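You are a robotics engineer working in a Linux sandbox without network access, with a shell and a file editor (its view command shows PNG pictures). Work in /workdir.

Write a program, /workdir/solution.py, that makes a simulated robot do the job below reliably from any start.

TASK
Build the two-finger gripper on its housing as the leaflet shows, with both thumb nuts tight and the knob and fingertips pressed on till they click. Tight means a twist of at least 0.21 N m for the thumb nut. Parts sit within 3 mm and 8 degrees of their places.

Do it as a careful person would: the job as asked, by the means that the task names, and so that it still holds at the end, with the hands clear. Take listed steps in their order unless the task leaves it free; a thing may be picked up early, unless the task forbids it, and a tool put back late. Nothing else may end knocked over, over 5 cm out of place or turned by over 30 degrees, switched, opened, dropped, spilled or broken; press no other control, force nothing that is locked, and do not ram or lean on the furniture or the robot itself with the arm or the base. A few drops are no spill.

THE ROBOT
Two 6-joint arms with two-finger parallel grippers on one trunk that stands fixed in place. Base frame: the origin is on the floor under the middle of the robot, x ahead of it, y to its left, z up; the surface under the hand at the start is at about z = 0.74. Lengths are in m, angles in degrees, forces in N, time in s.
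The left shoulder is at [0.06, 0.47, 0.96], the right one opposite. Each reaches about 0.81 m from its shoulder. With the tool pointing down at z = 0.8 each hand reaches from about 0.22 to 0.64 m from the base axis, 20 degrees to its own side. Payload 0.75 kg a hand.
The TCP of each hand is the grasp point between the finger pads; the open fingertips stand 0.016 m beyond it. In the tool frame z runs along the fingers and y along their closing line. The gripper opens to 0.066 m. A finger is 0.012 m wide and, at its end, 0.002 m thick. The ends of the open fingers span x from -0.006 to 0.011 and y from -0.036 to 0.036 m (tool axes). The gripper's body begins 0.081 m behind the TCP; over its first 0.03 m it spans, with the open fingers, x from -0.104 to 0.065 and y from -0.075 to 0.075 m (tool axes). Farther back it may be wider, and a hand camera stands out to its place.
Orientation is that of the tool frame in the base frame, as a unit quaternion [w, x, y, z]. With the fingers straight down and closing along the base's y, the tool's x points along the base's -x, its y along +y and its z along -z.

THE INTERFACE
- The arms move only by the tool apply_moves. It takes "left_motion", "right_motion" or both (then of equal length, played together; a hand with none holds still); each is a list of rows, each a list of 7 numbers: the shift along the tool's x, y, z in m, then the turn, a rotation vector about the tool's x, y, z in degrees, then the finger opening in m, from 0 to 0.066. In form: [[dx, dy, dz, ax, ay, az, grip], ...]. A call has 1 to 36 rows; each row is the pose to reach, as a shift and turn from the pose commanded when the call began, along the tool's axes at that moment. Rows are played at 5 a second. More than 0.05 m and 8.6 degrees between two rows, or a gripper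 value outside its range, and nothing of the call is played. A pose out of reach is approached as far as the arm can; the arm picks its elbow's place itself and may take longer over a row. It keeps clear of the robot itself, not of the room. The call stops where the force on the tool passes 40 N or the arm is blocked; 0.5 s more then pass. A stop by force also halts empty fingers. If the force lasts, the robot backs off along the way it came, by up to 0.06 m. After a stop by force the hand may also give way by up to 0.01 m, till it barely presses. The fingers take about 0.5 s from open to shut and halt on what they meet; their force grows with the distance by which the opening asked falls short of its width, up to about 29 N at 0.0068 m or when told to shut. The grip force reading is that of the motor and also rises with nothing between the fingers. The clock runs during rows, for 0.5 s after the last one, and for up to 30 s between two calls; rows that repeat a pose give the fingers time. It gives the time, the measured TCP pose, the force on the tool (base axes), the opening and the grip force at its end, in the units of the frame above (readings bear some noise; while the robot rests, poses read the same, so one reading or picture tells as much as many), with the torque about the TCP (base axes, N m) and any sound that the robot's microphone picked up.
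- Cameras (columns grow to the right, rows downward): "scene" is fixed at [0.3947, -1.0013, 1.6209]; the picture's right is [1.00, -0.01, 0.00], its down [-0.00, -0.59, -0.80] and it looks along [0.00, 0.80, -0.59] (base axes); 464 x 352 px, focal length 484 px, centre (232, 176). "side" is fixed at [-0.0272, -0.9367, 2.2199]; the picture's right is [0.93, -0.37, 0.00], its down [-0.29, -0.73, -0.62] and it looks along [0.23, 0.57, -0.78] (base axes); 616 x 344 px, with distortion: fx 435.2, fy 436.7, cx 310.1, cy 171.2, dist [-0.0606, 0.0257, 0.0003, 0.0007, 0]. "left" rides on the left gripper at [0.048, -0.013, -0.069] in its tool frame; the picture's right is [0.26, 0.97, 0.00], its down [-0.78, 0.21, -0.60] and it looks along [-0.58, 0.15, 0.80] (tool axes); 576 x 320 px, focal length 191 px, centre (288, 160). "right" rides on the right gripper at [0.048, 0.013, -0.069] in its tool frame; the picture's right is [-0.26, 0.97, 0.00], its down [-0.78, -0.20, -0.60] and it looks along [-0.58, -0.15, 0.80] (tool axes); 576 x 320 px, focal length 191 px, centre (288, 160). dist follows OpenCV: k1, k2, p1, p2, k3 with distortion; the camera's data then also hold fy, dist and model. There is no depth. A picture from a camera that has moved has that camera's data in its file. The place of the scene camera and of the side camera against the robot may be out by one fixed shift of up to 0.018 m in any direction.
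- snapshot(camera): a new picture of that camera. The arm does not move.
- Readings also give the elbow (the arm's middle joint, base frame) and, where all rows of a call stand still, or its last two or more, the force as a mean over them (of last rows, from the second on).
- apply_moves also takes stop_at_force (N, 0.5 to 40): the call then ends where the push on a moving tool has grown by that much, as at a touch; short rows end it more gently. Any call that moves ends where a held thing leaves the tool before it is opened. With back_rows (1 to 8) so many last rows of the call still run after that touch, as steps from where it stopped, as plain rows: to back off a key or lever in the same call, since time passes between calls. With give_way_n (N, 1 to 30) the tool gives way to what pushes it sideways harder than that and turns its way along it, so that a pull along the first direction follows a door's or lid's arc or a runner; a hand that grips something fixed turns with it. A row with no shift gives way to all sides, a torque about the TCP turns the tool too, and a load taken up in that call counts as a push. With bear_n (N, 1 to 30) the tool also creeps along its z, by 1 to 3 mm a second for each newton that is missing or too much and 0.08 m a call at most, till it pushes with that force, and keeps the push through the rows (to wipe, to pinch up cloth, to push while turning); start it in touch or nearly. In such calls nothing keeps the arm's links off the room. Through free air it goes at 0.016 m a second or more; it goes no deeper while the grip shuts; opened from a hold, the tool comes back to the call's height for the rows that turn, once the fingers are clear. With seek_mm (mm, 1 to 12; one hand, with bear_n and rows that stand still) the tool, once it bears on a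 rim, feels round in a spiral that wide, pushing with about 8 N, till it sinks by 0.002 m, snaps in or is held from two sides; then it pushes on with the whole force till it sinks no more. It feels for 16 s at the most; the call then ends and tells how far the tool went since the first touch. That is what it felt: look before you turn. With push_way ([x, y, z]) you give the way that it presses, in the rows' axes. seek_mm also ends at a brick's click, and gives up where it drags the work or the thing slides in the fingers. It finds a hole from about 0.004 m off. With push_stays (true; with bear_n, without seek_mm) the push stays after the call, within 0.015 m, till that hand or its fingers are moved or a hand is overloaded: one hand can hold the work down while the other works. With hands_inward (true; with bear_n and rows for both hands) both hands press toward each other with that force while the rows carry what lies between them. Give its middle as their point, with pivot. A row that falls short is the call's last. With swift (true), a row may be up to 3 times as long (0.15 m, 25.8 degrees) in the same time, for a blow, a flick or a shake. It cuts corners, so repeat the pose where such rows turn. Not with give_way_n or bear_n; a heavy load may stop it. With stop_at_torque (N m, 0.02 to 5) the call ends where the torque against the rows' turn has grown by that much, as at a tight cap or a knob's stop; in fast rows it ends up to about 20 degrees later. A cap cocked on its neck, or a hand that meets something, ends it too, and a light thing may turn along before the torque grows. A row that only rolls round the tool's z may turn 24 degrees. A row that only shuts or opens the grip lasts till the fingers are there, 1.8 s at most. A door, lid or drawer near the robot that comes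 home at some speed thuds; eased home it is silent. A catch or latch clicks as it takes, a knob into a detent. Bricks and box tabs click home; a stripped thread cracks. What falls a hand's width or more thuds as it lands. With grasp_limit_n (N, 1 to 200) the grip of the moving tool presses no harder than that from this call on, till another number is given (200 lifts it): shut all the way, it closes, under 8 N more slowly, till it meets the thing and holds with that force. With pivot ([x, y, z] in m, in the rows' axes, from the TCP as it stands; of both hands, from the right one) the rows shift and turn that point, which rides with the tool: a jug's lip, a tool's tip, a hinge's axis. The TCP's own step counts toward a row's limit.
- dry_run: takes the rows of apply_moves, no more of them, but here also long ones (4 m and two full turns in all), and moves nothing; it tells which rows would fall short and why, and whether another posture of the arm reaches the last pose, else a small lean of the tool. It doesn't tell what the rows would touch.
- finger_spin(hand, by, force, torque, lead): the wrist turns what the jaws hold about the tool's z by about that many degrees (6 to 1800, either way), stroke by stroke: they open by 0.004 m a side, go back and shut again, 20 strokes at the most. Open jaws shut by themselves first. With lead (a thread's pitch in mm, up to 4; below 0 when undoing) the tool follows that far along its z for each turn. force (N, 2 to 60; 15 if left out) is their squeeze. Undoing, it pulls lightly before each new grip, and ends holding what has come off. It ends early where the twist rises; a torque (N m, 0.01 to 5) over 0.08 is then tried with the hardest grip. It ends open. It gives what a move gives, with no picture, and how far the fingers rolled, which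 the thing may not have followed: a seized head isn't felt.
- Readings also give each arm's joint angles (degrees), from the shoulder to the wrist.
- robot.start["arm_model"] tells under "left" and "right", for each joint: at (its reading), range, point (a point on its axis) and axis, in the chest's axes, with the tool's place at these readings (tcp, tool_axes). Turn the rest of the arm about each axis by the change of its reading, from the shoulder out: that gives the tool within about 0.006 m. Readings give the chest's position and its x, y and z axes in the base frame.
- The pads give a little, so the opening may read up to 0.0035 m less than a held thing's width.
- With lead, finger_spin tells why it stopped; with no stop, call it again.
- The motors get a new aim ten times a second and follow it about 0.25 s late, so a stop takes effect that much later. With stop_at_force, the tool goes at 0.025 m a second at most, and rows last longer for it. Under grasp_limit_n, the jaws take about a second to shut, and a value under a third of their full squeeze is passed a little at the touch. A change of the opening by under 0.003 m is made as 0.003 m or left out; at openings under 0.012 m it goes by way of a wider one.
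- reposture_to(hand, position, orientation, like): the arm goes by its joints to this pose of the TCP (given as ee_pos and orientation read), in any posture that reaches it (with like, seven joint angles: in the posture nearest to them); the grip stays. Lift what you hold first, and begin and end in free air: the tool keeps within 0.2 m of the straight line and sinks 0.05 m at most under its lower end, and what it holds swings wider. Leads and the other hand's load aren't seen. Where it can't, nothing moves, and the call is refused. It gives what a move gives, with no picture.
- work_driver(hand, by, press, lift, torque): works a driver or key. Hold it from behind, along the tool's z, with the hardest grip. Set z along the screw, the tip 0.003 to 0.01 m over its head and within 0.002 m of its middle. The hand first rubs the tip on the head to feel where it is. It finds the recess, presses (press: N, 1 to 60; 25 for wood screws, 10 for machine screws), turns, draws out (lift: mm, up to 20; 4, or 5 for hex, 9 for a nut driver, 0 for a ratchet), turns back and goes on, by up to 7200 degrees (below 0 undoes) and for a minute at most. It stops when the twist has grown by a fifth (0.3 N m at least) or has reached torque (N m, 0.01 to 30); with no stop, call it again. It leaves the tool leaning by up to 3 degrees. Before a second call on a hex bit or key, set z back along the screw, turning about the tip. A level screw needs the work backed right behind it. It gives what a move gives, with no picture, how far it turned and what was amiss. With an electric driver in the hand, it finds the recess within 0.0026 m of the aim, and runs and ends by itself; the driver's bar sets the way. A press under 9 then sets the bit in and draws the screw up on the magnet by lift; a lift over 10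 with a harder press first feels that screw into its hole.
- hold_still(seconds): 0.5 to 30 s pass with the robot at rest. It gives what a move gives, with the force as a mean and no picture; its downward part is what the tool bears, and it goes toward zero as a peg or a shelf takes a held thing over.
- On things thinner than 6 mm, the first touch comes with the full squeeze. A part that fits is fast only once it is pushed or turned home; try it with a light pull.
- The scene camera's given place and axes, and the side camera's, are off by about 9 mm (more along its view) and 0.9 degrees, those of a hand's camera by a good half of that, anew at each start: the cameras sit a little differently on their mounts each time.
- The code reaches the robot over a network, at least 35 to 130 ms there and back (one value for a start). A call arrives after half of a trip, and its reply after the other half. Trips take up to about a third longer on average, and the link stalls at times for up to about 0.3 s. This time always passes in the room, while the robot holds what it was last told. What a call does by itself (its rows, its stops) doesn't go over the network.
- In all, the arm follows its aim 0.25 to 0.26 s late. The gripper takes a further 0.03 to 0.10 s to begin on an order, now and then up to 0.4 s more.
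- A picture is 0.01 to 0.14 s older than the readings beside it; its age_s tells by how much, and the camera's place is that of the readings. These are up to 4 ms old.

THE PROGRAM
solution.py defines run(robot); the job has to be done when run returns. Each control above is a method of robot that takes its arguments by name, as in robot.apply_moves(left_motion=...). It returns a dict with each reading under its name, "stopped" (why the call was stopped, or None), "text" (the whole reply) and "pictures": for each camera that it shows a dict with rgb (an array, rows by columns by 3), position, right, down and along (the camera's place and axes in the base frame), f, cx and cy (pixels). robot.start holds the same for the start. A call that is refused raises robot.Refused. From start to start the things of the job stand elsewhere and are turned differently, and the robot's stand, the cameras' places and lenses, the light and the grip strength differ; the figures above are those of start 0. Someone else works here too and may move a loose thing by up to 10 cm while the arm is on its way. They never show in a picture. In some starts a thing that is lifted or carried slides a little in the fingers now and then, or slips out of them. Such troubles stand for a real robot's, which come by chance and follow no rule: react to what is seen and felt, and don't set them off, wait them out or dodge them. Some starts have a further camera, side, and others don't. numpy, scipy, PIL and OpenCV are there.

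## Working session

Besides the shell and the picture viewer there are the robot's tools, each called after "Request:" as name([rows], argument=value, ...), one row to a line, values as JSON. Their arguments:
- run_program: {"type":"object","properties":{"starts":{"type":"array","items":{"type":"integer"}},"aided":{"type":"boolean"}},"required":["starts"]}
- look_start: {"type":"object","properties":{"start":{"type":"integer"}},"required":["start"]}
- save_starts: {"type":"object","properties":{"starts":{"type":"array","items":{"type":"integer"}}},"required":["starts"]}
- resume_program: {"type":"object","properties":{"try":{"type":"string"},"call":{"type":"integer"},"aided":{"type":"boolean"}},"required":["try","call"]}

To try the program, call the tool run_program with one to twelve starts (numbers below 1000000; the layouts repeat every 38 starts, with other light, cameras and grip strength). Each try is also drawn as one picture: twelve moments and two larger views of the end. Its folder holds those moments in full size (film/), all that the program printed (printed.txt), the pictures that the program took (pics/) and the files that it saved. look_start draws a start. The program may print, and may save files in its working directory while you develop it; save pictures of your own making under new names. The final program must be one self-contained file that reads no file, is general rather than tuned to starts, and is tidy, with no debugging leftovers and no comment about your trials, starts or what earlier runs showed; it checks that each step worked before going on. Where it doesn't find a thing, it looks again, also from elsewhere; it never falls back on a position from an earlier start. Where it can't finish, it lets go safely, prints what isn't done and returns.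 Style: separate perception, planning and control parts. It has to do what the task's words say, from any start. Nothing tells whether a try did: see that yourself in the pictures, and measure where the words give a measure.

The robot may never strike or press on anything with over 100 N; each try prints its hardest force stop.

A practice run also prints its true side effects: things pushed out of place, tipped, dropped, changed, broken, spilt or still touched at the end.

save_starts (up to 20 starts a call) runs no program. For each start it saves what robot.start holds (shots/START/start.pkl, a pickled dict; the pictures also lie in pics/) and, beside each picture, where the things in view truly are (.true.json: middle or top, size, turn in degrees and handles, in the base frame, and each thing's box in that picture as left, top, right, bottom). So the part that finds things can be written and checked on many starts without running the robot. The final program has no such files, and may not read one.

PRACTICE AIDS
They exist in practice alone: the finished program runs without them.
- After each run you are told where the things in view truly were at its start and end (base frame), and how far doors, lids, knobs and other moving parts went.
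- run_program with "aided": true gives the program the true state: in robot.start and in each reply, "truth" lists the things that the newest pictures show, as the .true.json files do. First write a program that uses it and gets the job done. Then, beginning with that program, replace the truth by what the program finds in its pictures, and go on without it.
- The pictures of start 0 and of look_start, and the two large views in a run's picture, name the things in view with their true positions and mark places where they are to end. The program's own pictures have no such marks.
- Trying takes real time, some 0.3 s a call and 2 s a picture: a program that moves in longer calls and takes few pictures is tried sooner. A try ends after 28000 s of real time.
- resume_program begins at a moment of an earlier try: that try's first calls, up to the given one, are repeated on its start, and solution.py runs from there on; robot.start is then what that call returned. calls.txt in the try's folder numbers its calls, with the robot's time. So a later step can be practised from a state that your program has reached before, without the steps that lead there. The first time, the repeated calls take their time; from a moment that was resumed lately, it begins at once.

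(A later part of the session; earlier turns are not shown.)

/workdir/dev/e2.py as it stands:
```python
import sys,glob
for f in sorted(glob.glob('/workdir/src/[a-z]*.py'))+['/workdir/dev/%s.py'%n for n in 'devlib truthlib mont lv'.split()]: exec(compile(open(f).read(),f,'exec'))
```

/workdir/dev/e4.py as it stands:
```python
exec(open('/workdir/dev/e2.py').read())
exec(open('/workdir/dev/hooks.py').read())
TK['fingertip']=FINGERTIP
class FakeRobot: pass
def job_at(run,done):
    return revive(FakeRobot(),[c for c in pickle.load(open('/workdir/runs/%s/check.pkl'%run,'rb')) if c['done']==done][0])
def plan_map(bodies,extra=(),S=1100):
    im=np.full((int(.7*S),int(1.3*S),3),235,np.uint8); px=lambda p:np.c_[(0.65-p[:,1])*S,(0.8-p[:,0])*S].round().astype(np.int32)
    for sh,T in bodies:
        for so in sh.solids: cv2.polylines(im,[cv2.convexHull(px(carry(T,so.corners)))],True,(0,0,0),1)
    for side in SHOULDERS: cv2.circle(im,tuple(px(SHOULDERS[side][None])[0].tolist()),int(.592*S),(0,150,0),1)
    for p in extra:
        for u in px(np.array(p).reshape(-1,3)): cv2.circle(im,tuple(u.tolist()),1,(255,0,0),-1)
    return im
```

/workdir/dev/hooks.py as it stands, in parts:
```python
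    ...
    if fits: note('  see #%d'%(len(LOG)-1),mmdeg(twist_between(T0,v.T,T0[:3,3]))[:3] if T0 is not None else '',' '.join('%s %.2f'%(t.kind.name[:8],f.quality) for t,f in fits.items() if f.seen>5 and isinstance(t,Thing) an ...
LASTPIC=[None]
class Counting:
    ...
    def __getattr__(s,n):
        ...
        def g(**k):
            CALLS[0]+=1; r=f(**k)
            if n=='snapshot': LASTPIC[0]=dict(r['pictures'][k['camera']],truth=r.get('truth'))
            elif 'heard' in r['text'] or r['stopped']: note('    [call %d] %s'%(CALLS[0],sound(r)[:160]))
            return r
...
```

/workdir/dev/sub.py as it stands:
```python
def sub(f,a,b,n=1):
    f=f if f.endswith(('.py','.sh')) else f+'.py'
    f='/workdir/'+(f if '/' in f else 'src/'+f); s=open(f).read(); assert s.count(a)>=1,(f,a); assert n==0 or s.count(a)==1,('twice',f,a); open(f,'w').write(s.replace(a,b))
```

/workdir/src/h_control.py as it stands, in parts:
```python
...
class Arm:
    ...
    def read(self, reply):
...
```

Request:
run_program(starts=[6,7,8,9,10,11,12,13,14,15,16,17], aided=true)

```text
start 6: the program ran to its end; ended at 2086 s after 1185 calls; force stops 0; side effects: none; picture: runs/027_start6/film.png
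truly, at the start (base frame, m): gripper housing middle [0.454, 0.13, 0.792], turned -85.0 degrees; motor middle [0.313, 0.387, 0.772], turned 123.0 degrees; driver board middle [0.448, 0.519, 0.756], turned 148.0 degrees; capacitor middle [0.343, 0.323, 0.756], turned 168.0 degrees; rack guide middle [0.43, 0.337, 0.755], turned -111.0 degrees; gripper cover middle [0.569, 0.383, 0.744], turned 74.0 degrees; pinion middle [0.547, -0.156, 0.76], turned 158.0 degrees; guide bush middle [0.551, 0.064, 0.748], turned 93.0 degrees; dowel pin middle [0.285, -0.017, 0.753], turned -32.0 degrees; toothed rack middle [0.434, -0.088, 0.76], turned 81.0 degrees; thick washer middle [0.304, 0.093, 0.766], turned -88.0 degrees; gripper finger middle [0.638, 0.061, 0.772], turned 13.0 degrees; dowel pin middle [0.36, 0.13, 0.753], turned 11.0 degrees; toothed rack middle [0.544, -0.305, 0.76], turned 108.0 degrees; thick washer middle [0.306, 0.047, 0.766], turned -88.0 degrees; gripper finger middle [0.525, -0.084, 0.772], turned -13.0 degrees
truly, at the end (base frame, m): gripper housing middle [0.453, 0.13, 0.792], turned -85.0 degrees; motor middle [0.453, 0.13, 0.799], turned 86.0 degrees; driver board middle [0.451, 0.161, 0.79], turned 94.0 degrees; capacitor middle [0.456, 0.101, 0.79], turned 128.0 degrees; rack guide middle [0.454, 0.13, 0.809], turned 95.0 degrees; gripper cover middle [0.454, 0.13, 0.828], turned -85.0 degrees; guide bush middle [0.454, 0.13, 0.833], turned 81.0 degrees; toothed rack middle [0.446, 0.13, 0.831], turned 94.0 degrees; thick washer middle [0.458, 0.068, 0.834], turned -70.0 degrees; gripper finger middle [0.638, 0.061, 0.772], turned 13.0 degrees; toothed rack middle [0.461, 0.13, 0.831], turned -85.0 degrees; thick washer middle [0.447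, 0.193, 0.834], turned -25.0 degrees; gripper finger middle [0.456, 0.105, 0.866], turned -85.0 degrees; pinion knob middle [0.453, 0.13, 0.85], turned 137.0 degrees; thumb nut middle [0.459, 0.067, 0.848], turned -24.0 degrees; fingertip middle [0.344, -0.092, 0.751], turned -89.0 degrees
FAILED at 17 Setback("the finger can't be reached")

start 7: the program ran to its end; ended at 5791 s after 1770 calls; force stops 0; side effects: gripper rack on the floor; picture: runs/027_start7/film.png
truly, at the start (base frame, m): gripper housing middle [0.499, -0.081, 0.792], turned -88.0 degrees; motor middle [0.356, -0.151, 0.772], turned -147.0 degrees; driver board middle [0.545, 0.36, 0.756], turned 18.0 degrees; capacitor middle [0.658, 0.105, 0.756], turned 99.0 degrees; rack guide middle [0.355, 0.227, 0.755], turned -96.0 degrees; gripper cover middle [0.526, 0.206, 0.744], turned -179.0 degrees; pinion middle [0.548, -0.242, 0.76], turned 91.0 degrees; guide bush middle [0.466, -0.221, 0.748], turned 33.0 degrees; dowel pin middle [0.455, 0.333, 0.753], turned 169.0 degrees; toothed rack middle [0.489, 0.077, 0.76], turned 112.0 degrees; thick washer middle [0.359, -0.03, 0.766], turned -88.0 degrees; gripper finger middle [0.633, -0.132, 0.772], turned 3.0 degrees; dowel pin middle [0.558, 0.075, 0.753], turned -154.0 degrees; toothed rack middle [0.438, -0.353, 0.76], turned -133.0 degrees; thick washer middle [0.361, -0.076, 0.766], turned -88.0 degrees; gripper finger middle [0.442, -0.278, 0.772], turned -179.0 degrees
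truly, at the end (base frame, m): gripper housing middle [0.499, -0.081, 0.792], turned -88.0 degrees; motor middle [0.499, -0.081, 0.799], turned -144.0 degrees; driver board middle [0.498, -0.05, 0.79], turned -88.0 degrees; capacitor middle [0.5, -0.111, 0.79], turned 27.0 degrees; rack guide middle [0.499, -0.081, 0.809], turned -88.0 degrees; gripper cover middle [0.526, 0.206, 0.744], turned -179.0 degrees; pinion middle [0.499, -0.081, 0.831], turned 116.0 degrees; guide bush middle [0.466, -0.221, 0.748], turned 33.0 degrees; toothed rack middle [0.236, -0.04, 0.036], turned 167.0 degrees; thick washer middle [0.359, -0.03, 0.766], turned -88.0 degrees; gripper finger middle [0.633, -0.132, 0.772], turned 3.0 degrees; dowel pin middle [0.515, -0.031, 0.794], turned -166.0 degrees; toothed rack middle [0.507, -0.081, 0.831], turned -88.0 degrees; thick washer middle [0.361, -0.076, 0.766], turned -88.0 degrees; gripper finger middle [0.442, -0.278, 0.772], turned -179.0 degrees; pinion knob middle [0.326, -0.284, 0.746], turned -129.0 degrees
FAILED at 8 Setback('the rack was not found')

start 8: the program ran to its end; ended at 1522 s after 1217 calls; force stops 0; side effects: none; picture: runs/027_start8/film.png
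truly, at the start (base frame, m): gripper housing middle [0.477, 0.063, 0.792], turned 6.0 degrees; motor middle [0.532, -0.077, 0.772], turned 157.0 degrees; driver board middle [0.313, 0.102, 0.756], turned 146.0 degrees; capacitor middle [0.47, 0.296, 0.756], turned -157.0 degrees; rack guide middle [0.377, 0.316, 0.755], turned -80.0 degrees; gripper cover middle [0.556, 0.226, 0.744], turned -113.0 degrees; pinion middle [0.494, -0.167, 0.76], turned 87.0 degrees; guide bush middle [0.324, -0.294, 0.748], turned -129.0 degrees; dowel pin middle [0.368, -0.281, 0.753], turned 118.0 degrees; toothed rack middle [0.429, -0.047, 0.76], turned 153.0 degrees; thick washer middle [0.264, -0.114, 0.766], turned -92.0 degrees; gripper finger middle [0.27, -0.309, 0.772], turned 109.0 degrees; dowel pin middle [0.46, -0.127, 0.753], turned 67.0 degrees; toothed rack middle [0.597, -0.241, 0.76], turned 166.0 degrees; thick washer middle [0.263, -0.16, 0.766], turned -92.0 degrees; gripper finger middle [0.416, -0.2, 0.772], turned -123.0 degrees
truly, at the end (base frame, m): gripper housing middle [0.477, 0.067, 0.792], turned 6.0 degrees; motor middle [0.478, 0.067, 0.799], turned -135.0 degrees; driver board middle [0.446, 0.063, 0.79], turned -174.0 degrees; capacitor middle [0.507, 0.071, 0.79], turned -163.0 degrees; rack guide middle [0.477, 0.067, 0.809], turned 6.0 degrees; gripper cover middle [0.477, 0.067, 0.828], turned 6.0 degrees; pinion middle [0.478, 0.067, 0.831], turned 158.0 degrees; guide bush middle [0.478, 0.067, 0.833], turned 141.0 degrees; toothed rack middle [0.478, 0.06, 0.831], turned -174.0 degrees; thick washer middle [0.539, 0.074, 0.834], turned -39.0 degrees; gripper finger middle [0.452, 0.065, 0.866], turned -174.0 degrees; toothed rack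 middle [0.478, 0.075, 0.831], turned 6.0 degrees; thick washer middle [0.415, 0.06, 0.834], turned -174.0 degrees; gripper finger middle [0.504, 0.071, 0.866], turned 6.0 degrees; pinion knob middle [0.478, 0.067, 0.85], turned -1.0 degrees; thumb nut middle [0.54, 0.074, 0.848], turned 64.0 degrees

start 9: the program ran to its end; ended at 1513 s after 1191 calls; force stops 0; side effects: none; picture: runs/027_start9/film.png
truly, at the start (base frame, m): gripper housing middle [0.454, 0.053, 0.792], turned -91.0 degrees; motor middle [0.449, 0.385, 0.772], turned -78.0 degrees; driver board middle [0.354, 0.108, 0.756], turned -157.0 degrees; capacitor middle [0.341, 0.329, 0.756], turned -170.0 degrees; rack guide middle [0.42, 0.24, 0.755], turned -1.0 degrees; gripper cover middle [0.573, 0.274, 0.744], turned -84.0 degrees; pinion middle [0.271, -0.111, 0.76], turned -20.0 degrees; guide bush middle [0.503, -0.097, 0.748], turned -134.0 degrees; dowel pin middle [0.428, -0.087, 0.753], turned -62.0 degrees; toothed rack middle [0.49, -0.301, 0.76], turned -40.0 degrees; thick washer middle [0.296, 0.135, 0.766], turned -84.0 degrees; gripper finger middle [0.362, 0.039, 0.772], turned -80.0 degrees; dowel pin middle [0.346, -0.001, 0.753], turned -115.0 degrees; toothed rack middle [0.332, -0.293, 0.76], turned -119.0 degrees; thick washer middle [0.3, 0.09, 0.766], turned -84.0 degrees; gripper finger middle [0.624, -0.314, 0.772], turned -49.0 degrees
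truly, at the end (base frame, m): gripper housing middle [0.454, 0.052, 0.792], turned -91.0 degrees; motor middle [0.454, 0.053, 0.799], turned -124.0 degrees; driver board middle [0.454, 0.083, 0.79], turned 88.0 degrees; capacitor middle [0.454, 0.022, 0.79], turned -93.0 degrees; rack guide middle [0.454, 0.052, 0.809], turned -91.0 degrees; gripper cover middle [0.454, 0.052, 0.828], turned -91.0 degrees; pinion middle [0.454, 0.052, 0.831], turned 13.0 degrees; guide bush middle [0.454, 0.052, 0.833], turned -114.0 degrees; toothed rack middle [0.461, 0.052, 0.831], turned -91.0 degrees; thick washer middle [0.455, 0.115, 0.834], turned -61.0 degrees; gripper finger middle [0.453, 0.027, 0.866], turned -91.0 degrees; dowel pin middle [0.435, 0.003, 0.794], turned -83.0 degrees; toothed rack middle [0.447, 0.052, 0.831], turned 89.0 degrees; thick washer middle [0.453, -0.011, 0.834], turned -106.0 degrees; gripper finger middle [0.455, 0.077, 0.866], turned 89.0 degrees; pinion knob middle [0.454, 0.052, 0.85], turned -137.0 degrees

start 10: the program ran to its end; ended at 1514 s after 1295 calls; force stops 0; side effects: none; picture: runs/027_start10/film.png
truly, at the start (base frame, m): gripper housing middle [0.483, 0.074, 0.792], turned 145.0 degrees; motor middle [0.302, 0.491, 0.772], turned -125.0 degrees; driver board middle [0.257, 0.136, 0.756], turned -83.0 degrees; capacitor middle [0.391, 0.225, 0.756], turned 7.0 degrees; rack guide middle [0.438, 0.376, 0.755], turned -85.0 degrees; gripper cover middle [0.588, 0.327, 0.744], turned 110.0 degrees; pinion middle [0.409, -0.221, 0.76], turned 115.0 degrees; guide bush middle [0.505, -0.246, 0.748], turned -28.0 degrees; dowel pin middle [0.461, 0.237, 0.753], turned -35.0 degrees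; toothed rack middle [0.603, -0.069, 0.76], turned 12.0 degrees; thick washer middle [0.319, 0.066, 0.766], turned -90.0 degrees; gripper finger middle [0.628, -0.219, 0.772], turned 67.0 degrees; dowel pin middle [0.343, 0.348, 0.753], turned -92.0 degrees; toothed rack middle [0.586, -0.275, 0.76], turned 174.0 degrees; thick washer middle [0.319, 0.02, 0.766], turned -90.0 degrees; gripper finger middle [0.49, -0.181, 0.772], turned -125.0 degrees
truly, at the end (base frame, m): gripper housing middle [0.483, 0.078, 0.792], turned 146.0 degrees; motor middle [0.483, 0.077, 0.799], turned 82.0 degrees; driver board middle [0.509, 0.06, 0.79], turned -34.0 degrees; capacitor middle [0.458, 0.094, 0.79], turned -12.0 degrees; rack guide middle [0.482, 0.077, 0.809], turned -34.0 degrees; gripper cover middle [0.483, 0.077, 0.828], turned 146.0 degrees; dowel pin middle [0.451, 0.12, 0.794], turned 6.0 degrees; thick washer middle [0.535, 0.043, 0.834], turned -124.0 degrees; gripper finger middle [0.504, 0.062, 0.866], turned -34.0 degrees; dowel pin middle [0.514, 0.035, 0.794], turned 8.0 degrees; toothed rack middle [0.478, 0.071, 0.831], turned 145.0 degrees; thick washer middle [0.43, 0.112, 0.834], turned -64.0 degrees; gripper finger middle [0.462, 0.091, 0.866], turned 146.0 degrees; pinion knob middle [0.483, 0.077, 0.85], turned 57.0 degrees; thumb nut middle [0.535, 0.042, 0.848], turned -53.0 degrees; fingertip middle [0.498, 0.066, 0.897], turned 146.0 degrees

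start 11: the program ran to its end; ended at 1705 s after 1397 calls; force stops 0; side effects: none; picture: runs/027_start11/film.png
truly, at the start (base frame, m): gripper housing middle [0.522, 0.027, 0.792], turned -117.0 degrees; motor middle [0.316, 0.147, 0.772], turned 7.0 degrees; driver board middle [0.302, 0.23, 0.756], turned -125.0 degrees; capacitor middle [0.269, 0.374, 0.756], turned 51.0 degrees; rack guide middle [0.466, 0.23, 0.755], turned -83.0 degrees; gripper cover middle [0.573, 0.258, 0.744], turned -80.0 degrees; pinion middle [0.391, -0.365, 0.76], turned 34.0 degrees; guide bush middle [0.251, -0.208, 0.748], turned 152.0 degrees; dowel pin middle [0.332, -0.011, 0.753], turned 0.0 degrees; toothed rack middle [0.36, -0.08, 0.76], turned 105.0 degrees; thick washer middle [0.266, -0.041, 0.766], turned -88.0 degrees; gripper finger middle [0.535, -0.331, 0.772], turned 151.0 degrees; dowel pin middle [0.412, 0.103, 0.753], turned 156.0 degrees; toothed rack middle [0.449, -0.423, 0.76], turned 5.0 degrees; thick washer middle [0.268, -0.087, 0.766], turned -88.0 degrees; gripper finger middle [0.414, -0.302, 0.772], turned -94.0 degrees
truly, at the end (base frame, m): gripper housing middle [0.522, 0.027, 0.792], turned -117.0 degrees; motor middle [0.522, 0.027, 0.799], turned 26.0 degrees; driver board middle [0.536, 0.055, 0.79], turned 63.0 degrees; capacitor middle [0.509, 0.001, 0.79], turned -95.0 degrees; rack guide middle [0.522, 0.028, 0.809], turned -117.0 degrees; gripper cover middle [0.522, 0.027, 0.828], turned -117.0 degrees; pinion middle [0.522, 0.027, 0.831], turned -48.0 degrees; guide bush middle [0.522, 0.027, 0.833], turned 43.0 degrees; toothed rack middle [0.53, 0.027, 0.831], turned -117.0 degrees; thick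 washer middle [0.494, -0.029, 0.834], turned -117.0 degrees; gripper finger middle [0.512, 0.007, 0.866], turned -117.0 degrees; toothed rack middle [0.515, 0.032, 0.831], turned 64.0 degrees; thick washer middle [0.55, 0.084, 0.834], turned -57.0 degrees; gripper finger middle [0.533, 0.051, 0.866], turned 64.0 degrees; pinion knob middle [0.522, 0.027, 0.85], turned -36.0 degrees; thumb nut middle [0.494, -0.029, 0.848], turned 23.0 degrees

start 12: the program ran to its end; ended at 1887 s after 1901 calls; force stops 0; side effects: none; picture: runs/027_start12/film.png
truly, at the start (base frame, m): gripper housing middle [0.458, -0.099, 0.792], turned 64.0 degrees; motor middle [0.588, -0.03, 0.772], turned 111.0 degrees; driver board middle [0.439, 0.039, 0.756], turned 69.0 degrees; capacitor middle [0.322, 0.075, 0.756], turned -132.0 degrees; rack guide middle [0.412, 0.287, 0.755], turned 68.0 degrees; gripper cover middle [0.581, 0.13, 0.744], turned -94.0 degrees; pinion middle [0.313, -0.198, 0.76], turned -68.0 degrees; guide bush middle [0.341, -0.337, 0.748], turned -150.0 degrees; dowel pin middle [0.382, 0.1, 0.753], turned 4.0 degrees; toothed rack middle [0.34, -0.422, 0.76], turned -79.0 degrees; thick washer middle [0.31, -0.069, 0.766], turned -90.0 degrees; gripper finger middle [0.581, -0.358, 0.772], turned -96.0 degrees; dowel pin middle [0.446, 0.093, 0.753], turned -34.0 degrees; toothed rack middle [0.412, -0.306, 0.76], turned -28.0 degrees; thick washer middle [0.31, -0.115, 0.766], turned -90.0 degrees; gripper finger middle [0.254, -0.112, 0.772], turned -106.0 degrees
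truly, at the end (base frame, m): gripper housing middle [0.458, -0.099, 0.792], turned 64.0 degrees; motor middle [0.458, -0.098, 0.799], turned 24.0 degrees; driver board middle [0.445, -0.126, 0.79], turned 64.0 degrees; capacitor middle [0.471, -0.072, 0.79], turned -143.0 degrees; rack guide middle [0.458, -0.099, 0.809], turned 63.0 degrees; gripper cover middle [0.581, 0.13, 0.744], turned -94.0 degrees; pinion middle [0.458, -0.098, 0.831], turned -64.0 degrees; guide bush middle [0.341, -0.337, 0.748], turned -150.0 degrees; dowel pin middle [0.496, -0.062, 0.794], turned 38.0 degrees; toothed rack middle [0.465, -0.102, 0.831], turned -117.0 degrees; thick washer middle [0.31, -0.069, 0.766], turned -90.0 degrees; gripper finger middle [0.581, -0.358, 0.772], turned -96.0 degrees; dowel pin middle [0.42, -0.136, 0.794], turned -51.0 degrees; toothed rack middle [0.452, -0.095, 0.831], turned 64.0 degrees; thick washer middle [0.31, -0.115, 0.766], turned -90.0 degrees; gripper finger middle [0.254, -0.112, 0.772], turned -106.0 degrees
FAILED at 9 Setback('the cover could not be taken to its place')

start 13: the program ran to its end; ended at 1359 s after 1082 calls; force stops 0; side effects: none; picture: runs/027_start13/film.png
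truly, at the start (base frame, m): gripper housing middle [0.413, 0.125, 0.792], turned -88.0 degrees; motor middle [0.235, 0.307, 0.772], turned 116.0 degrees; driver board middle [0.322, 0.332, 0.756], turned -9.0 degrees; capacitor middle [0.492, 0.217, 0.756], turned 173.0 degrees; rack guide middle [0.397, 0.372, 0.755], turned -73.0 degrees; gripper cover middle [0.531, 0.349, 0.744], turned -95.0 degrees; pinion middle [0.225, -0.036, 0.76], turned -60.0 degrees; guide bush middle [0.624, -0.209, 0.748], turned -51.0 degrees; dowel pin middle [0.523, 0.138, 0.753], turned 92.0 degrees; toothed rack middle [0.228, -0.129, 0.76], turned 105.0 degrees; thick washer middle [0.236, 0.148, 0.766], turned -75.0 degrees; gripper finger middle [0.347, -0.13, 0.772], turned -30.0 degrees; dowel pin middle [0.458, -0.013, 0.753], turned 113.0 degrees; toothed rack middle [0.356, -0.194, 0.76], turned -6.0 degrees; thick washer middle [0.248, 0.104, 0.766], turned -75.0 degrees; gripper finger middle [0.438, -0.124, 0.772], turned -79.0 degrees
truly, at the end (base frame, m): gripper housing middle [0.413, 0.125, 0.792], turned -88.0 degrees; motor middle [0.414, 0.125, 0.799], turned 73.0 degrees; driver board middle [0.412, 0.156, 0.79], turned -88.0 degrees; capacitor middle [0.415, 0.096, 0.79], turned 130.0 degrees; rack guide middle [0.414, 0.125, 0.809], turned -88.0 degrees; gripper cover middle [0.413, 0.125, 0.828], turned -88.0 degrees; pinion middle [0.414, 0.125, 0.831], turned 93.0 degrees; dowel pin middle [0.397, 0.075, 0.794], turned 79.0 degrees; toothed rack middle [0.406, 0.125, 0.831], turned 92.0 degrees; thick washer middle [0.412, 0.189, 0.834], turned 47.0 degrees; gripper finger middle [0.415, 0.1, 0.866], turned -88.0 degrees; dowel pin middle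 [0.43, 0.176, 0.794], turned -125.0 degrees; toothed rack middle [0.421, 0.126, 0.831], turned -87.0 degrees; thick washer middle [0.415, 0.063, 0.834], turned 32.0 degrees; gripper finger middle [0.413, 0.15, 0.866], turned 92.0 degrees; pinion knob middle [0.414, 0.125, 0.85], turned 173.0 degrees

start 14: the program ran to its end; ended at 1474 s after 1103 calls; force stops 1, the hardest at 40 N; side effects: none; picture: runs/027_start14/film.png
truly, at the start (base frame, m): gripper housing middle [0.47, -0.034, 0.792], turned -90.0 degrees; motor middle [0.397, 0.232, 0.772], turned -42.0 degrees; driver board middle [0.251, 0.068, 0.756], turned -30.0 degrees; capacitor middle [0.255, -0.091, 0.756], turned 59.0 degrees; rack guide middle [0.484, 0.157, 0.755], turned -88.0 degrees; gripper cover middle [0.613, 0.188, 0.744], turned 90.0 degrees; pinion middle [0.406, -0.253, 0.76], turned 20.0 degrees; guide bush middle [0.517, -0.166, 0.748], turned -4.0 degrees; dowel pin middle [0.251, -0.035, 0.753], turned -143.0 degrees; toothed rack middle [0.486, -0.236, 0.76], turned -106.0 degrees; thick washer middle [0.316, -0.036, 0.766], turned -91.0 degrees; gripper finger middle [0.457, -0.438, 0.772], turned -77.0 degrees; dowel pin middle [0.326, 0.148, 0.753], turned -27.0 degrees; toothed rack middle [0.548, -0.346, 0.76], turned 180.0 degrees; thick washer middle [0.315, -0.082, 0.766], turned -91.0 degrees; gripper finger middle [0.352, -0.185, 0.772], turned -168.0 degrees
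truly, at the end (base frame, m): gripper housing middle [0.413, 0.043, 0.792], turned -65.0 degrees; motor middle [0.413, 0.043, 0.799], turned 13.0 degrees; driver board middle [0.4, 0.07, 0.79], turned -65.0 degrees; capacitor middle [0.426, 0.016, 0.79], turned 10.0 degrees; rack guide middle [0.413, 0.043, 0.809], turned -65.0 degrees; gripper cover middle [0.413, 0.043, 0.828], turned 115.0 degrees; pinion middle [0.413, 0.043, 0.831], turned 111.0 degrees; guide bush middle [0.413, 0.043, 0.833], turned 50.0 degrees; toothed rack middle [0.42, 0.046, 0.831], turned -66.0 degrees; thick washer middle [0.44, -0.015, 0.834], turned -95.0 degrees; gripper finger middle [0.402, 0.067, 0.866], turned 115.0 degrees; toothed rack middle [0.406, 0.041, 0.831], turned 115.0 degrees; thick washer middle [0.386, 0.1, 0.834], turned -80.0 degrees; gripper finger middle [0.424, 0.021, 0.866], turned -66.0 degrees; pinion knob middle [0.413, 0.043, 0.85], turned -113.0 degrees; thumb nut middle [0.386, 0.099, 0.848], turned 125.0 degrees

start 15: the program ran to its end; ended at 1395 s after 1000 calls; force stops 0; side effects: none; picture: runs/027_start15/film.png
truly, at the start (base frame, m): gripper housing middle [0.396, 0.038, 0.792], turned -90.0 degrees; motor middle [0.288, 0.251, 0.772], turned -118.0 degrees; driver board middle [0.36, 0.454, 0.756], turned -9.0 degrees; capacitor middle [0.199, 0.27, 0.756], turned -19.0 degrees; rack guide middle [0.333, 0.349, 0.755], turned -9.0 degrees; gripper cover middle [0.479, 0.238, 0.744], turned -98.0 degrees; pinion middle [0.395, 0.205, 0.76], turned 32.0 degrees; guide bush middle [0.494, 0.038, 0.748], turned 177.0 degrees; dowel pin middle [0.28, -0.113, 0.753], turned -48.0 degrees; toothed rack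 middle [0.251, -0.041, 0.76], turned 89.0 degrees; thick washer middle [0.233, 0.099, 0.766], turned -74.0 degrees; gripper finger middle [0.196, -0.106, 0.772], turned -82.0 degrees; dowel pin middle [0.315, 0.057, 0.753], turned 16.0 degrees; toothed rack middle [0.412, -0.12, 0.76], turned -154.0 degrees; thick washer middle [0.246, 0.055, 0.766], turned -74.0 degrees; gripper finger middle [0.561, -0.343, 0.772], turned 4.0 degrees
truly, at the end (base frame, m): gripper housing middle [0.394, 0.039, 0.792], turned -89.0 degrees; motor middle [0.394, 0.039, 0.799], turned -133.0 degrees; driver board middle [0.394, 0.07, 0.79], turned -90.0 degrees; capacitor middle [0.395, 0.01, 0.79], turned 109.0 degrees; rack guide middle [0.395, 0.04, 0.809], turned -89.0 degrees; gripper cover middle [0.395, 0.04, 0.828], turned -89.0 degrees; pinion middle [0.395, 0.039, 0.831], turned 14.0 degrees; guide bush middle [0.395, 0.039, 0.833], turned -156.0 degrees; dowel pin middle [0.412, 0.089, 0.794], turned 135.0 degrees; toothed rack middle [0.387, 0.038, 0.831], turned 90.0 degrees; thick washer middle [0.393, 0.102, 0.834], turned 61.0 degrees; gripper finger middle [0.395, 0.062, 0.866], turned 90.0 degrees; dowel pin middle [0.377, -0.011, 0.794], turned 32.0 degrees; toothed rack middle [0.403, 0.038, 0.831], turned -89.0 degrees; thick washer middle [0.395, -0.024, 0.834], turned -180.0 degrees; gripper finger middle [0.396, 0.013, 0.866], turned -89.0 degrees

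start 16: the program ran to its end; ended at 689 s after 583 calls; force stops 0; side effects: gripper knob is still touched; picture: runs/027_start16/film.png
truly, at the start (base frame, m): gripper housing middle [0.456, 0.032, 0.792], turned 1.0 degrees; motor middle [0.52, 0.451, 0.772], turned -147.0 degrees; driver board middle [0.4, 0.366, 0.756], turned -97.0 degrees; capacitor middle [0.31, 0.28, 0.756], turned 45.0 degrees; rack guide middle [0.392, 0.208, 0.755], turned -95.0 degrees; gripper cover middle [0.501, 0.29, 0.744], turned 82.0 degrees; pinion middle [0.455, -0.323, 0.76], turned 154.0 degrees; guide bush middle [0.46, -0.078, 0.748], turned 26.0 degrees; dowel pin middle [0.328, 0.106, 0.753], turned -137.0 degrees; toothed rack middle [0.331, -0.191, 0.76], turned 150.0 degrees; thick washer middle [0.268, 0.039, 0.766], turned -96.0 degrees; gripper finger middle [0.345, -0.059, 0.772], turned -81.0 degrees; dowel pin middle [0.615, 0.09, 0.753], turned 147.0 degrees; toothed rack middle [0.537, -0.336, 0.76], turned -73.0 degrees; thick washer middle [0.263, -0.007, 0.766], turned -96.0 degrees; gripper finger middle [0.319, -0.349, 0.772], turned 45.0 degrees
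truly, at the end (base frame, m): gripper housing middle [0.456, 0.032, 0.792], turned 1.0 degrees; motor middle [0.456, 0.032, 0.799], turned -176.0 degrees; driver board middle [0.426, 0.031, 0.79], turned 1.0 degrees; capacitor middle [0.486, 0.033, 0.79], turned -26.0 degrees; rack guide middle [0.457, 0.032, 0.809], turned 2.0 degrees; gripper cover middle [0.456, 0.032, 0.828], turned -179.0 degrees; pinion middle [0.456, 0.032, 0.831], turned 131.0 degrees; guide bush middle [0.455, 0.032, 0.833], turned -41.0 degrees; dowel pin middle [0.507, 0.015, 0.794], turned -149.0 degrees; toothed rack middle [0.456, 0.024, 0.831], turned -179.0 degrees; thick washer middle [0.268, 0.039, 0.766], turned -96.0 degrees; gripper finger middle [0.345, -0.059, 0.772], turned -81.0 degrees; dowel pin middle [0.406, 0.049, 0.794], turned 103.0 degrees; toothed rack middle [0.455, 0.04, 0.831], turned 2.0 degrees; thick washer middle [0.263, -0.007, 0.766], turned -96.0 degrees; gripper finger middle [0.319, -0.349, 0.772], turned 45.0 degrees
FAILED at 11 Setback('there is no room to put the knob down')
The right hand is not out of the way: there is no room to put the knob down.

start 17: the program ran to its end; ended at 1933 s after 799 calls; force stops 0; side effects: none; picture: runs/027_start17/film.png
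truly, at the start (base frame, m): gripper housing middle [0.45, 0.15, 0.792], turned -90.0 degrees; motor middle [0.248, 0.262, 0.772], turned 73.0 degrees; driver board middle [0.248, 0.154, 0.756], turned 21.0 degrees; capacitor middle [0.384, 0.56, 0.756], turned -119.0 degrees; rack guide middle [0.592, 0.289, 0.755], turned 82.0 degrees; gripper cover middle [0.326, 0.393, 0.744], turned -122.0 degrees; pinion middle [0.452, -0.182, 0.76], turned -63.0 degrees; guide bush middle [0.529, -0.166, 0.748], turned 162.0 degrees; dowel pin middle [0.524, 0.302, 0.753], turned 43.0 degrees; toothed rack middle [0.328, -0.175, 0.76], turned 110.0 degrees; thick washer middle [0.31, 0.131, 0.766], turned -90.0 degrees; gripper finger middle [0.363, 0.084, 0.772], turned 98.0 degrees; dowel pin middle [0.484, 0.31, 0.753], turned -113.0 degrees; toothed rack middle [0.573, 0.137, 0.76], turned -81.0 degrees; thick washer middle [0.31, 0.085, 0.766], turned -90.0 degrees; gripper finger middle [0.464, -0.115, 0.772], turned -156.0 degrees
truly, at the end (base frame, m): gripper housing middle [0.449, 0.15, 0.792], turned -91.0 degrees; motor middle [0.449, 0.149, 0.799], turned 61.0 degrees; driver board middle [0.45, 0.18, 0.79], turned -91.0 degrees; capacitor middle [0.448, 0.12, 0.79], turned 157.0 degrees; rack guide middle [0.449, 0.15, 0.809], turned 90.0 degrees; gripper cover middle [0.326, 0.393, 0.744], turned -122.0 degrees; pinion middle [0.452, -0.182, 0.76], turned -63.0 degrees; guide bush middle [0.529, -0.166, 0.748], turned 162.0 degrees; toothed rack middle [0.328, -0.175, 0.76], turned 110.0 degrees; thick washer middle [0.31, 0.131, 0.766], turned -90.0 degrees; gripper finger middle [0.363, 0.084, 0.772], turned 98.0 degrees; toothed rack middle [0.573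, 0.137, 0.76], turned -81.0 degrees; thick washer middle [0.31, 0.085, 0.766], turned -90.0 degrees; gripper finger middle [0.464, -0.115, 0.772], turned -156.0 degrees; pinion knob middle [0.258, -0.006, 0.746], turned -148.0 degrees; thumb nut middle [0.376, -0.016, 0.752], turned 117.0 degrees
FAILED at 5 Setback("the rack guide can't be reached")
```

```bash
cd /workdir; cat dev/sum.py; for s in 6 7 8 9 10 11 12 13 14 15 16 17; do echo "== $s: $(grep END runs/027_start$s/log.txt)"; grep -E "SETBACK|REFOUND|SLID|SANK" runs/027_start$s/log.txt | cut -c1-60 | sed 's/\[.*//; s/[-0-9. ]*$//' | sort | uniq -c | sort -rn | head -8; done
```

```text
import sys,re,glob
for d in sorted(glob.glob('runs/%s_start*'%sys.argv[1]),key=lambda d:int(d.split('start')[1])):
    T=open(d+'/log.txt').read(); print('==',d[5:],re.findall(r'END.*',T))
    for blk in re.split(r'\nCHECKPOINT ',T)[1:]:
        ev=[]
        for l in blk.split('\n'):
            w=l.split()
            if l.startswith(('INSTALL','MOVE')): ev.append(re.sub(r' w .*','',l).replace('INSTALL ','').replace(' lean ','').replace('left','L').replace('right','R'))
            elif l.startswith('  SLID'): x=[float(v) for v in re.findall(r'-?\d+\.?\d*',l)]; ev.append('SLID(%.2f>%.2f %.1f,%.1f,%.0f)'%(x[0],x[1],x[2],x[4],x[6]))
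            elif l.startswith('  SEEK'): ev.append('seek')
            elif l.startswith('  DOWN'): x=[float(v) for v in re.findall(r'-?\d+\.?\d*',l)]; ev.append('D%.1f'%x[2])
            elif l.startswith('SETBACK'): ev.append('!'+l[8:].replace('the ','')[:28])
            elif l.startswith('  tighten'): ev.append('T'+w[1])
            elif 'left the tool' in l: ev.append('LEFT')
            elif 'thud' in l: ev.append('THUD')
            elif l.startswith('  SEATED'):
                q=max(float(v) for v in l.split(']')[1].split())
                if q<0.45: ev.append('q%.2f'%q)
        ev=[e for k,e in enumerate(ev) if k==0 or e!=ev[k-1]]
        odd=any(e.startswith(tuple(sys.argv[2].split(','))) for e in ev) if len(sys.argv)>2 else any(e.startswith(('SLID','!','LEFT','THUD','MOVE','seek','q')) for e in ev)
        if odd: print(' ',blk.split()[0],' '.join(ev)[:330])
== 6: END 17 real 4336 s, cpu 782 s
      9 SETBACK the finger can't be reached
      7 REFOUND finger False
      5   SANK
      3 SETBACK something beside the capacitor is not where it was
      3   SLID
      2 SETBACK the finger is not where it was
      1 SETBACK the fingers did not close on the finger
      1 SETBACK something beside the rack guide is not where it was
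== 7: END 8 real 11638 s, cpu 5198 s
      8 SETBACK the rack was not found
      3   SANK
      1 SETBACK the rack is not where it was
      1 SETBACK the dowel pin has shifted too far in the fingers
      1 REFOUND rack True
      1   SLID
== 8: END 20 real 3103 s, cpu 155 s
      6   SANK
      2   SLID
      1 SETBACK the motor slipped out of the fingers
      1 SETBACK the motor is not where it was
      1 REFOUND motor False
== 9: END 20 real 3446 s, cpu 255 s
      3   SANK
      2   SLID
      1 SETBACK the fingertip is not where it was
      1 SETBACK the driver board did not go in
      1 REFOUND fingertip False
== 10: END 20 real 3251 s, cpu 213 s
      6   SLID
      3 SETBACK the driver board has shifted too far in the fingers
      1 SETBACK something beside the driver board is not where it wa
      1 REFOUND thumb nut False
      1   SANK
== 11: END 20 real 3754 s, cpu 211 s
      7   SANK
      1 SETBACK the knob did not click
      1   SLID
== 12: END 9 real 3343 s, cpu 317 s
     17   SANK
      9 SETBACK the cover could not be taken to its place
      1   SLID
== 13: END 20 real 3168 s, cpu 250 s
      6   SANK
      1   SLID
== 14: END 20 real 3422 s, cpu 280 s
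      4   SANK
      3   SLID
      1 SETBACK the housing is not where it was
      1 SETBACK the hand was stopped on its way
      1 SETBACK the dowel pin is not where it was
      1 SETBACK the dowel pin has shifted too far in the fingers
      1 SETBACK the capacitor is not where it was
      1 REFOUND dowel pin False
== 15: END 20 real 3204 s, cpu 284 s
      3   SLID
      3   SANK
      1 SETBACK the hand has no free way
      1 REFOUND finger False
== 16: END 11 real 1923 s, cpu 236 s
      8 SETBACK there is no room to put the knob down
      6   SANK
      2   SLID
      1 SETBACK the knob has shifted too far in the fingers
== 17: END 5 real 3733 s, cpu 1191 s
      8 REFOUND thumb nut False
      6 SETBACK the rack guide can't be reached
      4   SANK
      2 REFOUND guide bush False
      2 REFOUND finger False
      1 SETBACK the rack guide is not where it was
      1 SETBACK the rack guide is not all the way in
      1 SETBACK something beside the thumb nut is not where it was
```

```bash
cd /workdir && python3 - <<'EOF'
exec(open('dev/sub.py').read())
sub('dev/hooks.py','''            CALLS[0]+=1; r=f(**k)''','''            if time.time()-BEGAN>LIMIT: raise TimeoutError('watchdog')
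            CALLS[0]+=1; r=f(**k)''')
sub('dev/hooks.py','''LASTPIC=[None]''','''LASTPIC=[None]; BEGAN=time.time(); LIMIT=4300''')
EOF
python3 dev/sum.py 027 '!,SLID,LEFT,THUD,seek,q' | cut -c1-300
```

```text
== 027_start6 ['END 17 real 4336 s, cpu 782 s']
  0 driver board L0 cant 0 0 SLID(0.65>0.76 -0.2,2.3,8) D-1.9 seek D10.0 seek D8.5 seek SLID(0.62>0.73 -1.3,2.9,-16) D9.1 SLID(0.63>0.73 -0.6,-2.1,13) seek D-3.5
  1 capacitor L0 cant 0 0 !something beside capacitor i capacitor L0 cant 0 0 !something beside capacitor i capacitor L0 cant 0 0 !something beside capacitor i capacitor L0 cant 0 0 D-1.3
  2 motor L0 cant 0 0 seek D-0.1
  5 MOVE guide bush L15 cant 0 0 rack guide L0 cant 0 0 !something beside rack guide  rack guide L0 cant 0 0 D0.3
  16 finger L0 cant 0 0 !finger is not where it was finger L15 cant 0 0 !fingers did not close on fin MOVE finger L0 cant 0 0 !finger is not where it was MOVE finger R15 cant 0 0 finger L0 cant 0 0 D1.3
  17 !finger can't be reached
== 027_start7 ['END 8 real 11638 s, cpu 5198 s']
  4 dowel pin L29 cant 0 0 SLID(0.00>0.75 -0.0,-0.3,-13) !dowel pin has shifted too fa dowel pin R22 cant 0 0 D0.5
  8 MOVE rack L0 cant 0 0 THUD !rack is not where it was !rack was not found
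== 027_start8 ['END 20 real 3103 s, cpu 155 s']
  1 capacitor L8 cant 0 0 seek D9.0 seek D0.8
  2 MOVE motor R15 cant 0 0 LEFT !motor slipped out of fingers MOVE motor R15 cant 0 0 motor L8 cant 0 0 !motor is not where it was motor L8 cant 0 0 D-0.2
== 027_start9 ['END 20 real 3446 s, cpu 255 s']
  0 driver board L0 cant 0 0 SLID(0.62>0.76 -0.2,2.0,9) D-1.6 seek D9.3 seek D9.2 seek D18.1 seek D8.7 seek D8.4 !driver board did not go in SLID(0.61>0.73 -1.6,2.2,-4) driver board L15 cant 0 0 D-1.3
  2 motor L8 cant 0 0 seek D0.1
  3 dowel pin L8 cant 0 0 seek D2.7
  4 MOVE dowel pin R0 cant 0 0 dowel pin L8 cant 0 0 D-1.7 q0.09
  18 fingertip R29 cant 0 0 !fingertip is not where it wa fingertip R29 cant 0 0 D1.3
== 027_start10 ['END 20 real 3251 s, cpu 213 s']
  0 driver board L15 cant 0 0 SLID(0.57>0.79 0.1,-0.1,15) D2.0 !driver board has shifted too SLID(0.62>0.74 -0.4,1.1,-9) driver board L15 cant 0 0 !something beside driver boar driver board L15 cant 0 0 seek SLID(0.52>0.79 -0.2,0.1,15) D1.8 !driver board has shifted too driver board L8 cant 0 0 seek
  1 capacitor L0 cant 0 0 seek D0.8
== 027_start11 ['END 20 real 3754 s, cpu 211 s']
  2 motor L22 cant 0 0 seek D26.8 D-0.6
  9 MOVE cover L0 cant 0 0 cover R29 cant 0 0 seek D0.1
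  10 guide bush R29 cant 0 0 SLID(0.64>0.74 -0.2,-0.5,3) D-0.1
  11 knob R43 cant 0 0 D1.4 !knob did not click
== 027_start12 ['END 9 real 3343 s, cpu 317 s']
  5 MOVE knob R22 cant 0 0 MOVE rack guide L0 cant 0 0 rack guide R22 cant 0 0 seek D-0.3
  9 MOVE fingertip R0 cant 0 0 !cover could not be taken to  MOVE fingertip R0 cant 0 0 !cover could not be taken to  MOVE fingertip R0 cant 0 0 !cover could not be taken to  MOVE fingertip R0 cant 0 0 !cover could not be taken to  MOVE fingertip R0 cant 0 0 !cover could not be taken to  MOVE finger
== 027_start13 ['END 20 real 3168 s, cpu 250 s']
  0 driver board L0 cant 0 0 SLID(0.62>0.76 -0.4,2.3,8) D-1.9 seek D5.4 seek D5.8 seek D-3.3
  10 MOVE guide bush R15 cant 0 0 guide bush L8 cant 0 0 seek D-0.5
== 027_start14 ['END 20 real 3422 s, cpu 280 s']
  1 capacitor R8 cant 0 0 !capacitor is not where it wa capacitor R8 cant 0 0 D-0.2
  4 dowel pin L15 cant 0 0 SLID(0.00>0.60 -0.2,-0.2,-27) D7.1 SLID(0.40>0.63 -4.1,-3.2,2) !housing is not where it was !hand was stopped on its way seek D7.4 SLID(0.54>0.66 -0.5,0.7,-27) !dowel pin has shifted too fa !dowel pin is not where it wa dowel pin L-8 cant 0 0 D-0.9
== 027_start15 ['END 20 real 3204 s, cpu 284 s']
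  0 driver board L0 cant 0 0 SLID(0.60>0.78 -0.4,1.8,20) D3.1 seek D-1.2
  1 capacitor L15 cant 0 0 SLID(0.60>0.72 -0.3,-0.2,14) D2.6 seek SLID(0.64>0.74 -0.7,-0.3,12) D0.9 seek D0.6
  17 finger L-8 cant 0 0 !hand has no free way D-0.6
== 027_start16 ['END 11 real 1923 s, cpu 236 s']
  0 driver board L8 cant 0 0 seek SLID(0.63>0.76 -0.1,1.2,8) D-1.5 seek D8.9 seek D19.1 seek D-2.9
  10 guide bush R29 cant 0 0 seek D0.5
  11 knob R22 cant 0 0 SLID(0.53>0.64 -0.9,-0.9,36) D6.2 !knob has shifted too far in  !there is no room to put knob
== 027_start17 ['END 5 real 3733 s, cpu 1191 s']
  1 capacitor L0 cant 0 0 seek D-0.4
  5 rack guide L0 cant 0 0 seek D0.2 !rack guide is not all way in rack guide L0 cant 0 0 !rack guide is not where it w MOVE thumb nut L43 cant 0 0 !something beside thumb nut i MOVE thumb nut L43 cant 0 0 !rack guide can't be reached
```

```bash
cd /workdir && cat dev/lg.sh; for s in 6 9 13; do echo == $s; dev/lg.sh 027 $s 0 24 200; done
```

```text
#!/bin/bash
# lg.sh run start fromCheckpoint [lines] [width]
sed -n "/^CHECKPOINT $3 /,\$p" runs/$1_start$2/log.txt | grep -v -E '^  (in hand|closed|entry|File|  )' | head -${4:-40} | cut -c1-${5:-200}
== 6
CHECKPOINT 0 call 69
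INSTALL driver board left lean 0 cant 0 0 w 0.04 cost 3.2 t 136
  see #32 [-0.93  0.5   0.55] 
  see #33 [-0.32 -0.09  0.02] 
  see #34 [0.26 0.03 0.28] driver b 0.83
  see #35 [-0.01 -0.81 -1.31] housing 0.79 driver b 0.76
  see #36 [-0.11  0.15 -0.26] housing 0.79 driver b 0.76
  lower 20.2/0(1.8,0.0)2 18.7/1(1.1,0.4)3 15.8/1(0.3,-0.1)2 .. 7.0/-1(-0.2,0.3)2 4.6/0(0.2,0.4)3 2.6/1(0.6,0.1)2 -1.0/-1(0.2,-0.2)4 -1.2/2(0.4,-0.4)8 -1.3/5(0.6,-0.5)11
  SLID 0.65 0.76 [-0.16 -0.06  2.3  -0.03  8.49  0.12]
  see #37 [-0.17 -0.05  0.47] housing 0.79 driver b 0.79
  DOWN [ 0.1   4.51 -1.87  9.16  0.72 -0.14]
  SANK -1.8
  see #38 [0.25 0.15 0.1 ] housing 0.76 driver b 0.67
  lower 19.2/0(1.0,-0.3)5 19.0/3(1.3,-0.4)12 18.9/5(1.5,-0.5)16
  SEEK [-0.36  2.61  9.84 -0.68 -0.87 -0.45] the left tool went since the first touch: [-0.0018, 0.0036, -0.0091] stopped in row 2 (left hand): it sank and bears again, or is held from two sides
  see #39 [-0.17  0.17  0.05] housing 0.72 driver b 0.78
  DOWN [-0.55  2.83  9.96 -0.42 -0.74 -0.35]
  see #40 [-0.33 -0.02 -0.44] housing 0.74 driver b 0.71
  lower 23.4/2(0.9,0.8)0 20.2/1(-0.6,-0.1)1 19.0/2(0.6,-0.3)4 18.7/4(0.6,-0.4)8
  SEEK [-1.01  1.69  7.94 -0.9  -1.   -0.76] the left tool went since the first touch: [-0.0025, 0.0035, -0.0104] stopped in row 2 (left hand): it sank and bears again, or is held from two sides
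  see #41 [0.22 0.1  0.47] housing 0.73 driver b 0.80
  DOWN [-0.6   1.74  8.5  -0.76 -1.04 -0.65]
  see #42 [ 0.02 -0.27  0.03] housing 0.74 driver b 0.71
  lower 19.9/0(0.9,-0.1)-2 18.7/2(1.3,-1.0)5 18.6/4(1.4,-1.1)9
== 9
CHECKPOINT 0 call 62
INSTALL driver board left lean 0 cant 0 0 w 0.04 cost 3.4 t 33
  see #29 [-0.01 -0.03 -0.25] housing 0.67
  see #30 [ 0.    0.16 -0.06] housing 0.68
  see #31 [ 0.15 -0.18 -0.01] housing 0.67 driver b 0.80
  see #32 [-0.14 -0.05  0.07] housing 0.78 driver b 0.72
  see #33 [-0.14 -0.13 -0.31] housing 0.78 driver b 0.73
  lower 17.1/-3(-0.7,0.5)1 16.1/1(0.0,0.1)-0 12.4/0(-0.7,0.1)2 .. 7.0/2(0.3,-0.6)2 2.5/0(-0.4,-0.0)0 0.7/1(-0.4,0.5)0 -1.0/2(0.3,-0.7)7 -1.0/4(0.3,-0.7)5 -1.1/7(0.4,-0.8)8
  SLID 0.62 0.76 [-0.16 -0.02  1.99  0.02  8.52 -0.02]
  see #34 [0.16 0.03 0.12] housing 0.77 driver b 0.77
  DOWN [ 0.45  4.48 -1.58  9.13 -0.2  -0.03]
  SANK -2.3
  see #35 [0.06 0.29 0.12] housing 0.76 driver b 0.65
  lower 18.9/1(0.5,0.3)3 18.8/3(0.7,0.1)6 18.5/5(0.9,-0.2)14
  SEEK [ 0.57  3.2   9.33  0.38  0.2  -0.27] the left tool went since the first touch: [-0.0001, 0.0031, -0.0097] stopped in row 2 (left hand): it sank and bears again, or is held from two sides
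  see #36 [-0.03 -0.09 -0.11] housing 0.74 driver b 0.75
  DOWN [ 0.52  2.98  9.3   0.53  0.18 -0.16]
  see #37 [-0.    0.06  0.32] housing 0.75 driver b 0.72
  lower 20.5/1(-0.6,0.3)2 19.0/2(-0.3,-0.4)6 18.9/4(-0.3,-0.4)6 18.9/7(-0.3,-0.4)10
  SEEK [ 0.41  2.88  9.36  0.42  0.47 -0.2 ] the left tool went since the first touch: [0.0001, 0.0025, -0.0094] stopped in row 2 (left hand): it sank and bears again, or is held from two sides
  see #38 [ 0.01 -0.05 -0.16] housing 0.75 driver b 0.76
  DOWN [ 0.39  2.78  9.19  0.51  0.42 -0.14]
  see #39 [ 0.07  0.04 -0.21] housing 0.75 driver b 0.70
  lower 21.9/1(-0.9,-0.1)3 21.0/3(0.5,-0.7)2 18.5/3(0.5,0.2)3 18.4/5(0.6,0.1)6
== 13
CHECKPOINT 0 call 68
INSTALL driver board left lean 0 cant 0 0 w 0.04 cost 3.1 t 32
  see #32 [-0.99  0.79  0.16] housing 0.68
  see #33 [-0.02 -0.02 -0.04] housing 0.69
  see #34 [ 0.23  0.11 -0.01] housing 0.67 driver b 0.81
  see #35 [0.27 0.18 0.04] housing 0.78 driver b 0.73
  see #36 [-0.17  0.04 -0.27] housing 0.76 driver b 0.77
  lower 19.2/0(-0.0,0.3)2 16.4/0(0.5,-0.4)2 12.7/-1(0.1,0.1)2 9.6/-1(-0.1,0.2)3 6.4/-1(0.5,-0.6)2 3.4/-1(0.0,-0.4)2 0.2/-1(0.8,0.2)1 -0.8/1(0.7,-0.2)10 -0.9/4(0.9,-0.4)13
  SLID 0.62 0.76 [-0.42 -0.02  2.32  0.03  7.79 -0.01]
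  see #37 [-0.1   0.08  0.08] housing 0.71 driver b 0.79
  DOWN [-0.16  4.23 -1.87  8.49  0.21  0.16]
  see #38 [0.11 0.25 0.15] housing 0.73 driver b 0.69
  lower 22.4/2(-0.2,-0.4)1 19.0/1(-1.3,0.1)2 16.9/1(0.7,0.3)1 16.8/4(0.6,0.3)6
  SEEK [ 0.15  1.99  5.43  0.45 -0.17 -0.4 ] the left tool went since the first touch: [-0.0006, 0.0015, -0.0115] stopped in row 2 (left hand): it sank and bears again, or is held from two sides
  see #39 [ 0.04  0.02 -0.03] housing 0.71 driver b 0.74
  DOWN [ 0.26  1.97  5.44  0.46 -0.22 -0.33]
  SANK -2.0
  see #40 [-0.15 -0.05 -0.01] housing 0.74 driver b 0.70
  lower 18.9/0(-0.2,0.0)5 18.7/3(-0.0,-0.1)12 18.6/5(0.4,-0.3)18
  SEEK [-0.34  1.4   7.65 -0.83 -1.2  -0.27] the left tool went since the first touch: [-0.0023, 0.0022, -0.011] stopped in row 2 (left hand): it sank and bears again, or is held from two sides
  SANK 2.0
  see #41 [-0.15  0.02  0.15] housing 0.74 driver b 0.79
  DOWN [-0.49  1.39  5.77 -0.8  -1.24 -0.31]
  SANK -2.0
```

```bash
cd /workdir && cat dev/pv2.py dev/lv.py dev/rp.py; python3 dev/pv2.py "[('027_start6',36),('027_start6',37),('027_start9',33),('027_start9',34)]" 2 4 "(190,110,390,260)"
```

```text
# pv2.py "[(run,idx),...]" cols S roi over
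exec(open('/workdir/dev/e2.py').read())
a=sys.argv; items=eval(a[1]); cols=int(a[2]); S=float(a[3]); roi=eval(a[4]); over=eval(a[5]) if len(a)>5 else True
ims=[];lab=[];C={}
for r,i in items:
    if r not in C: C[r]=loadlog(r)
    for o in ([over] if over!=2 else [False,True]): ims.append(show(C[r][i],S,roi,o)); lab.append('%s %d %s'%(r,i,C[r][i]['tag']))
mont(ims,cols,labels=lab)
KN={k.name:k for k in globals().values() if isinstance(k,Kind)}
class LV(View):
    def __init__(s,l):
        s.l=l; s.rgb=cv2.imdecode(l['jpg'],1); s.size=np.array([576,320]); s.focal=l.get('f',191.3); s.centre=np.array([287.5,159.5]); s.opening=l['g']; s.T0=l['T']; s.M=inverse(l['T'])@l['tool']; s.set(l['T'])
        white=max(float(np.percentile(s.rgb[::4,::4].max(2),85)),40.0); s.tones=packed(cv2.GaussianBlur((s.rgb.astype(np.float32)*(0.9/white))**0.6,(0,0),0.6))
    def set(s,T): s.T=T; s.eye=T[:3,3]; s.tool=T@s.M
def loadlog(d): return pickle.load(open('/workdir/runs/%s/log.pkl'%d,'rb'))
def show(l,S=3,roi=(150,10,430,220),over=True):
    v=LV(l); return overlay(v,([(KN[k].shape,T) for k,T,_ in l['things']]+v.jaws()) if over else [],S,roi)
def loadlog(d):
    L=[]
    with open('/workdir/runs/%s/log.pks'%d,'rb') as f:
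        while True:
            try: L.append(pickle.load(f))
            except EOFError: return L
exec(open('/workdir/dev/e4.py').read())
class FA(Arm):
    def __init__(s,l):
        s.side=l['side']; s.q=l['q']; s.offsets=np.zeros(6); s.flex=np.zeros(6); s.read_pose=l['tool']; s.mount=inverse(l['tool'])@l['T']; s.opening=l['g']
def scene_of(l,flex=1.0,loose=0.5):
    arm=FA(l); sc=Scene([arm]); sc.P=np.diag(np.r_[np.radians(np.full(6,.05)),Scene.JOINT_FLEX*flex,spread(.15,.05)]**2); H=None
    for k,T,h in l['things']:
        t=sc.add(KN[k])
        if h: sc.put(t,arm,inverse(l['tool'])@T,spread([.3,.2,.3],.5))
        elif k=='housing': H=t; sc.put(t,None,T,spread([.3,.3,.05],[.02,.02,.1]))
        elif T[2,3]>TABLE+.026 and k!='washer' or T[2,3]>TABLE+.05: sc.put(t,H,inverse(H.pose())@T,spread(.2,.3))
        else: sc.put(t,None,T,spread([loose,loose,.05],[.02,.02,loose]))
    return sc,View(dict(l['pic'],rgb=cv2.imdecode(l['jpg'],1)),arm)
```

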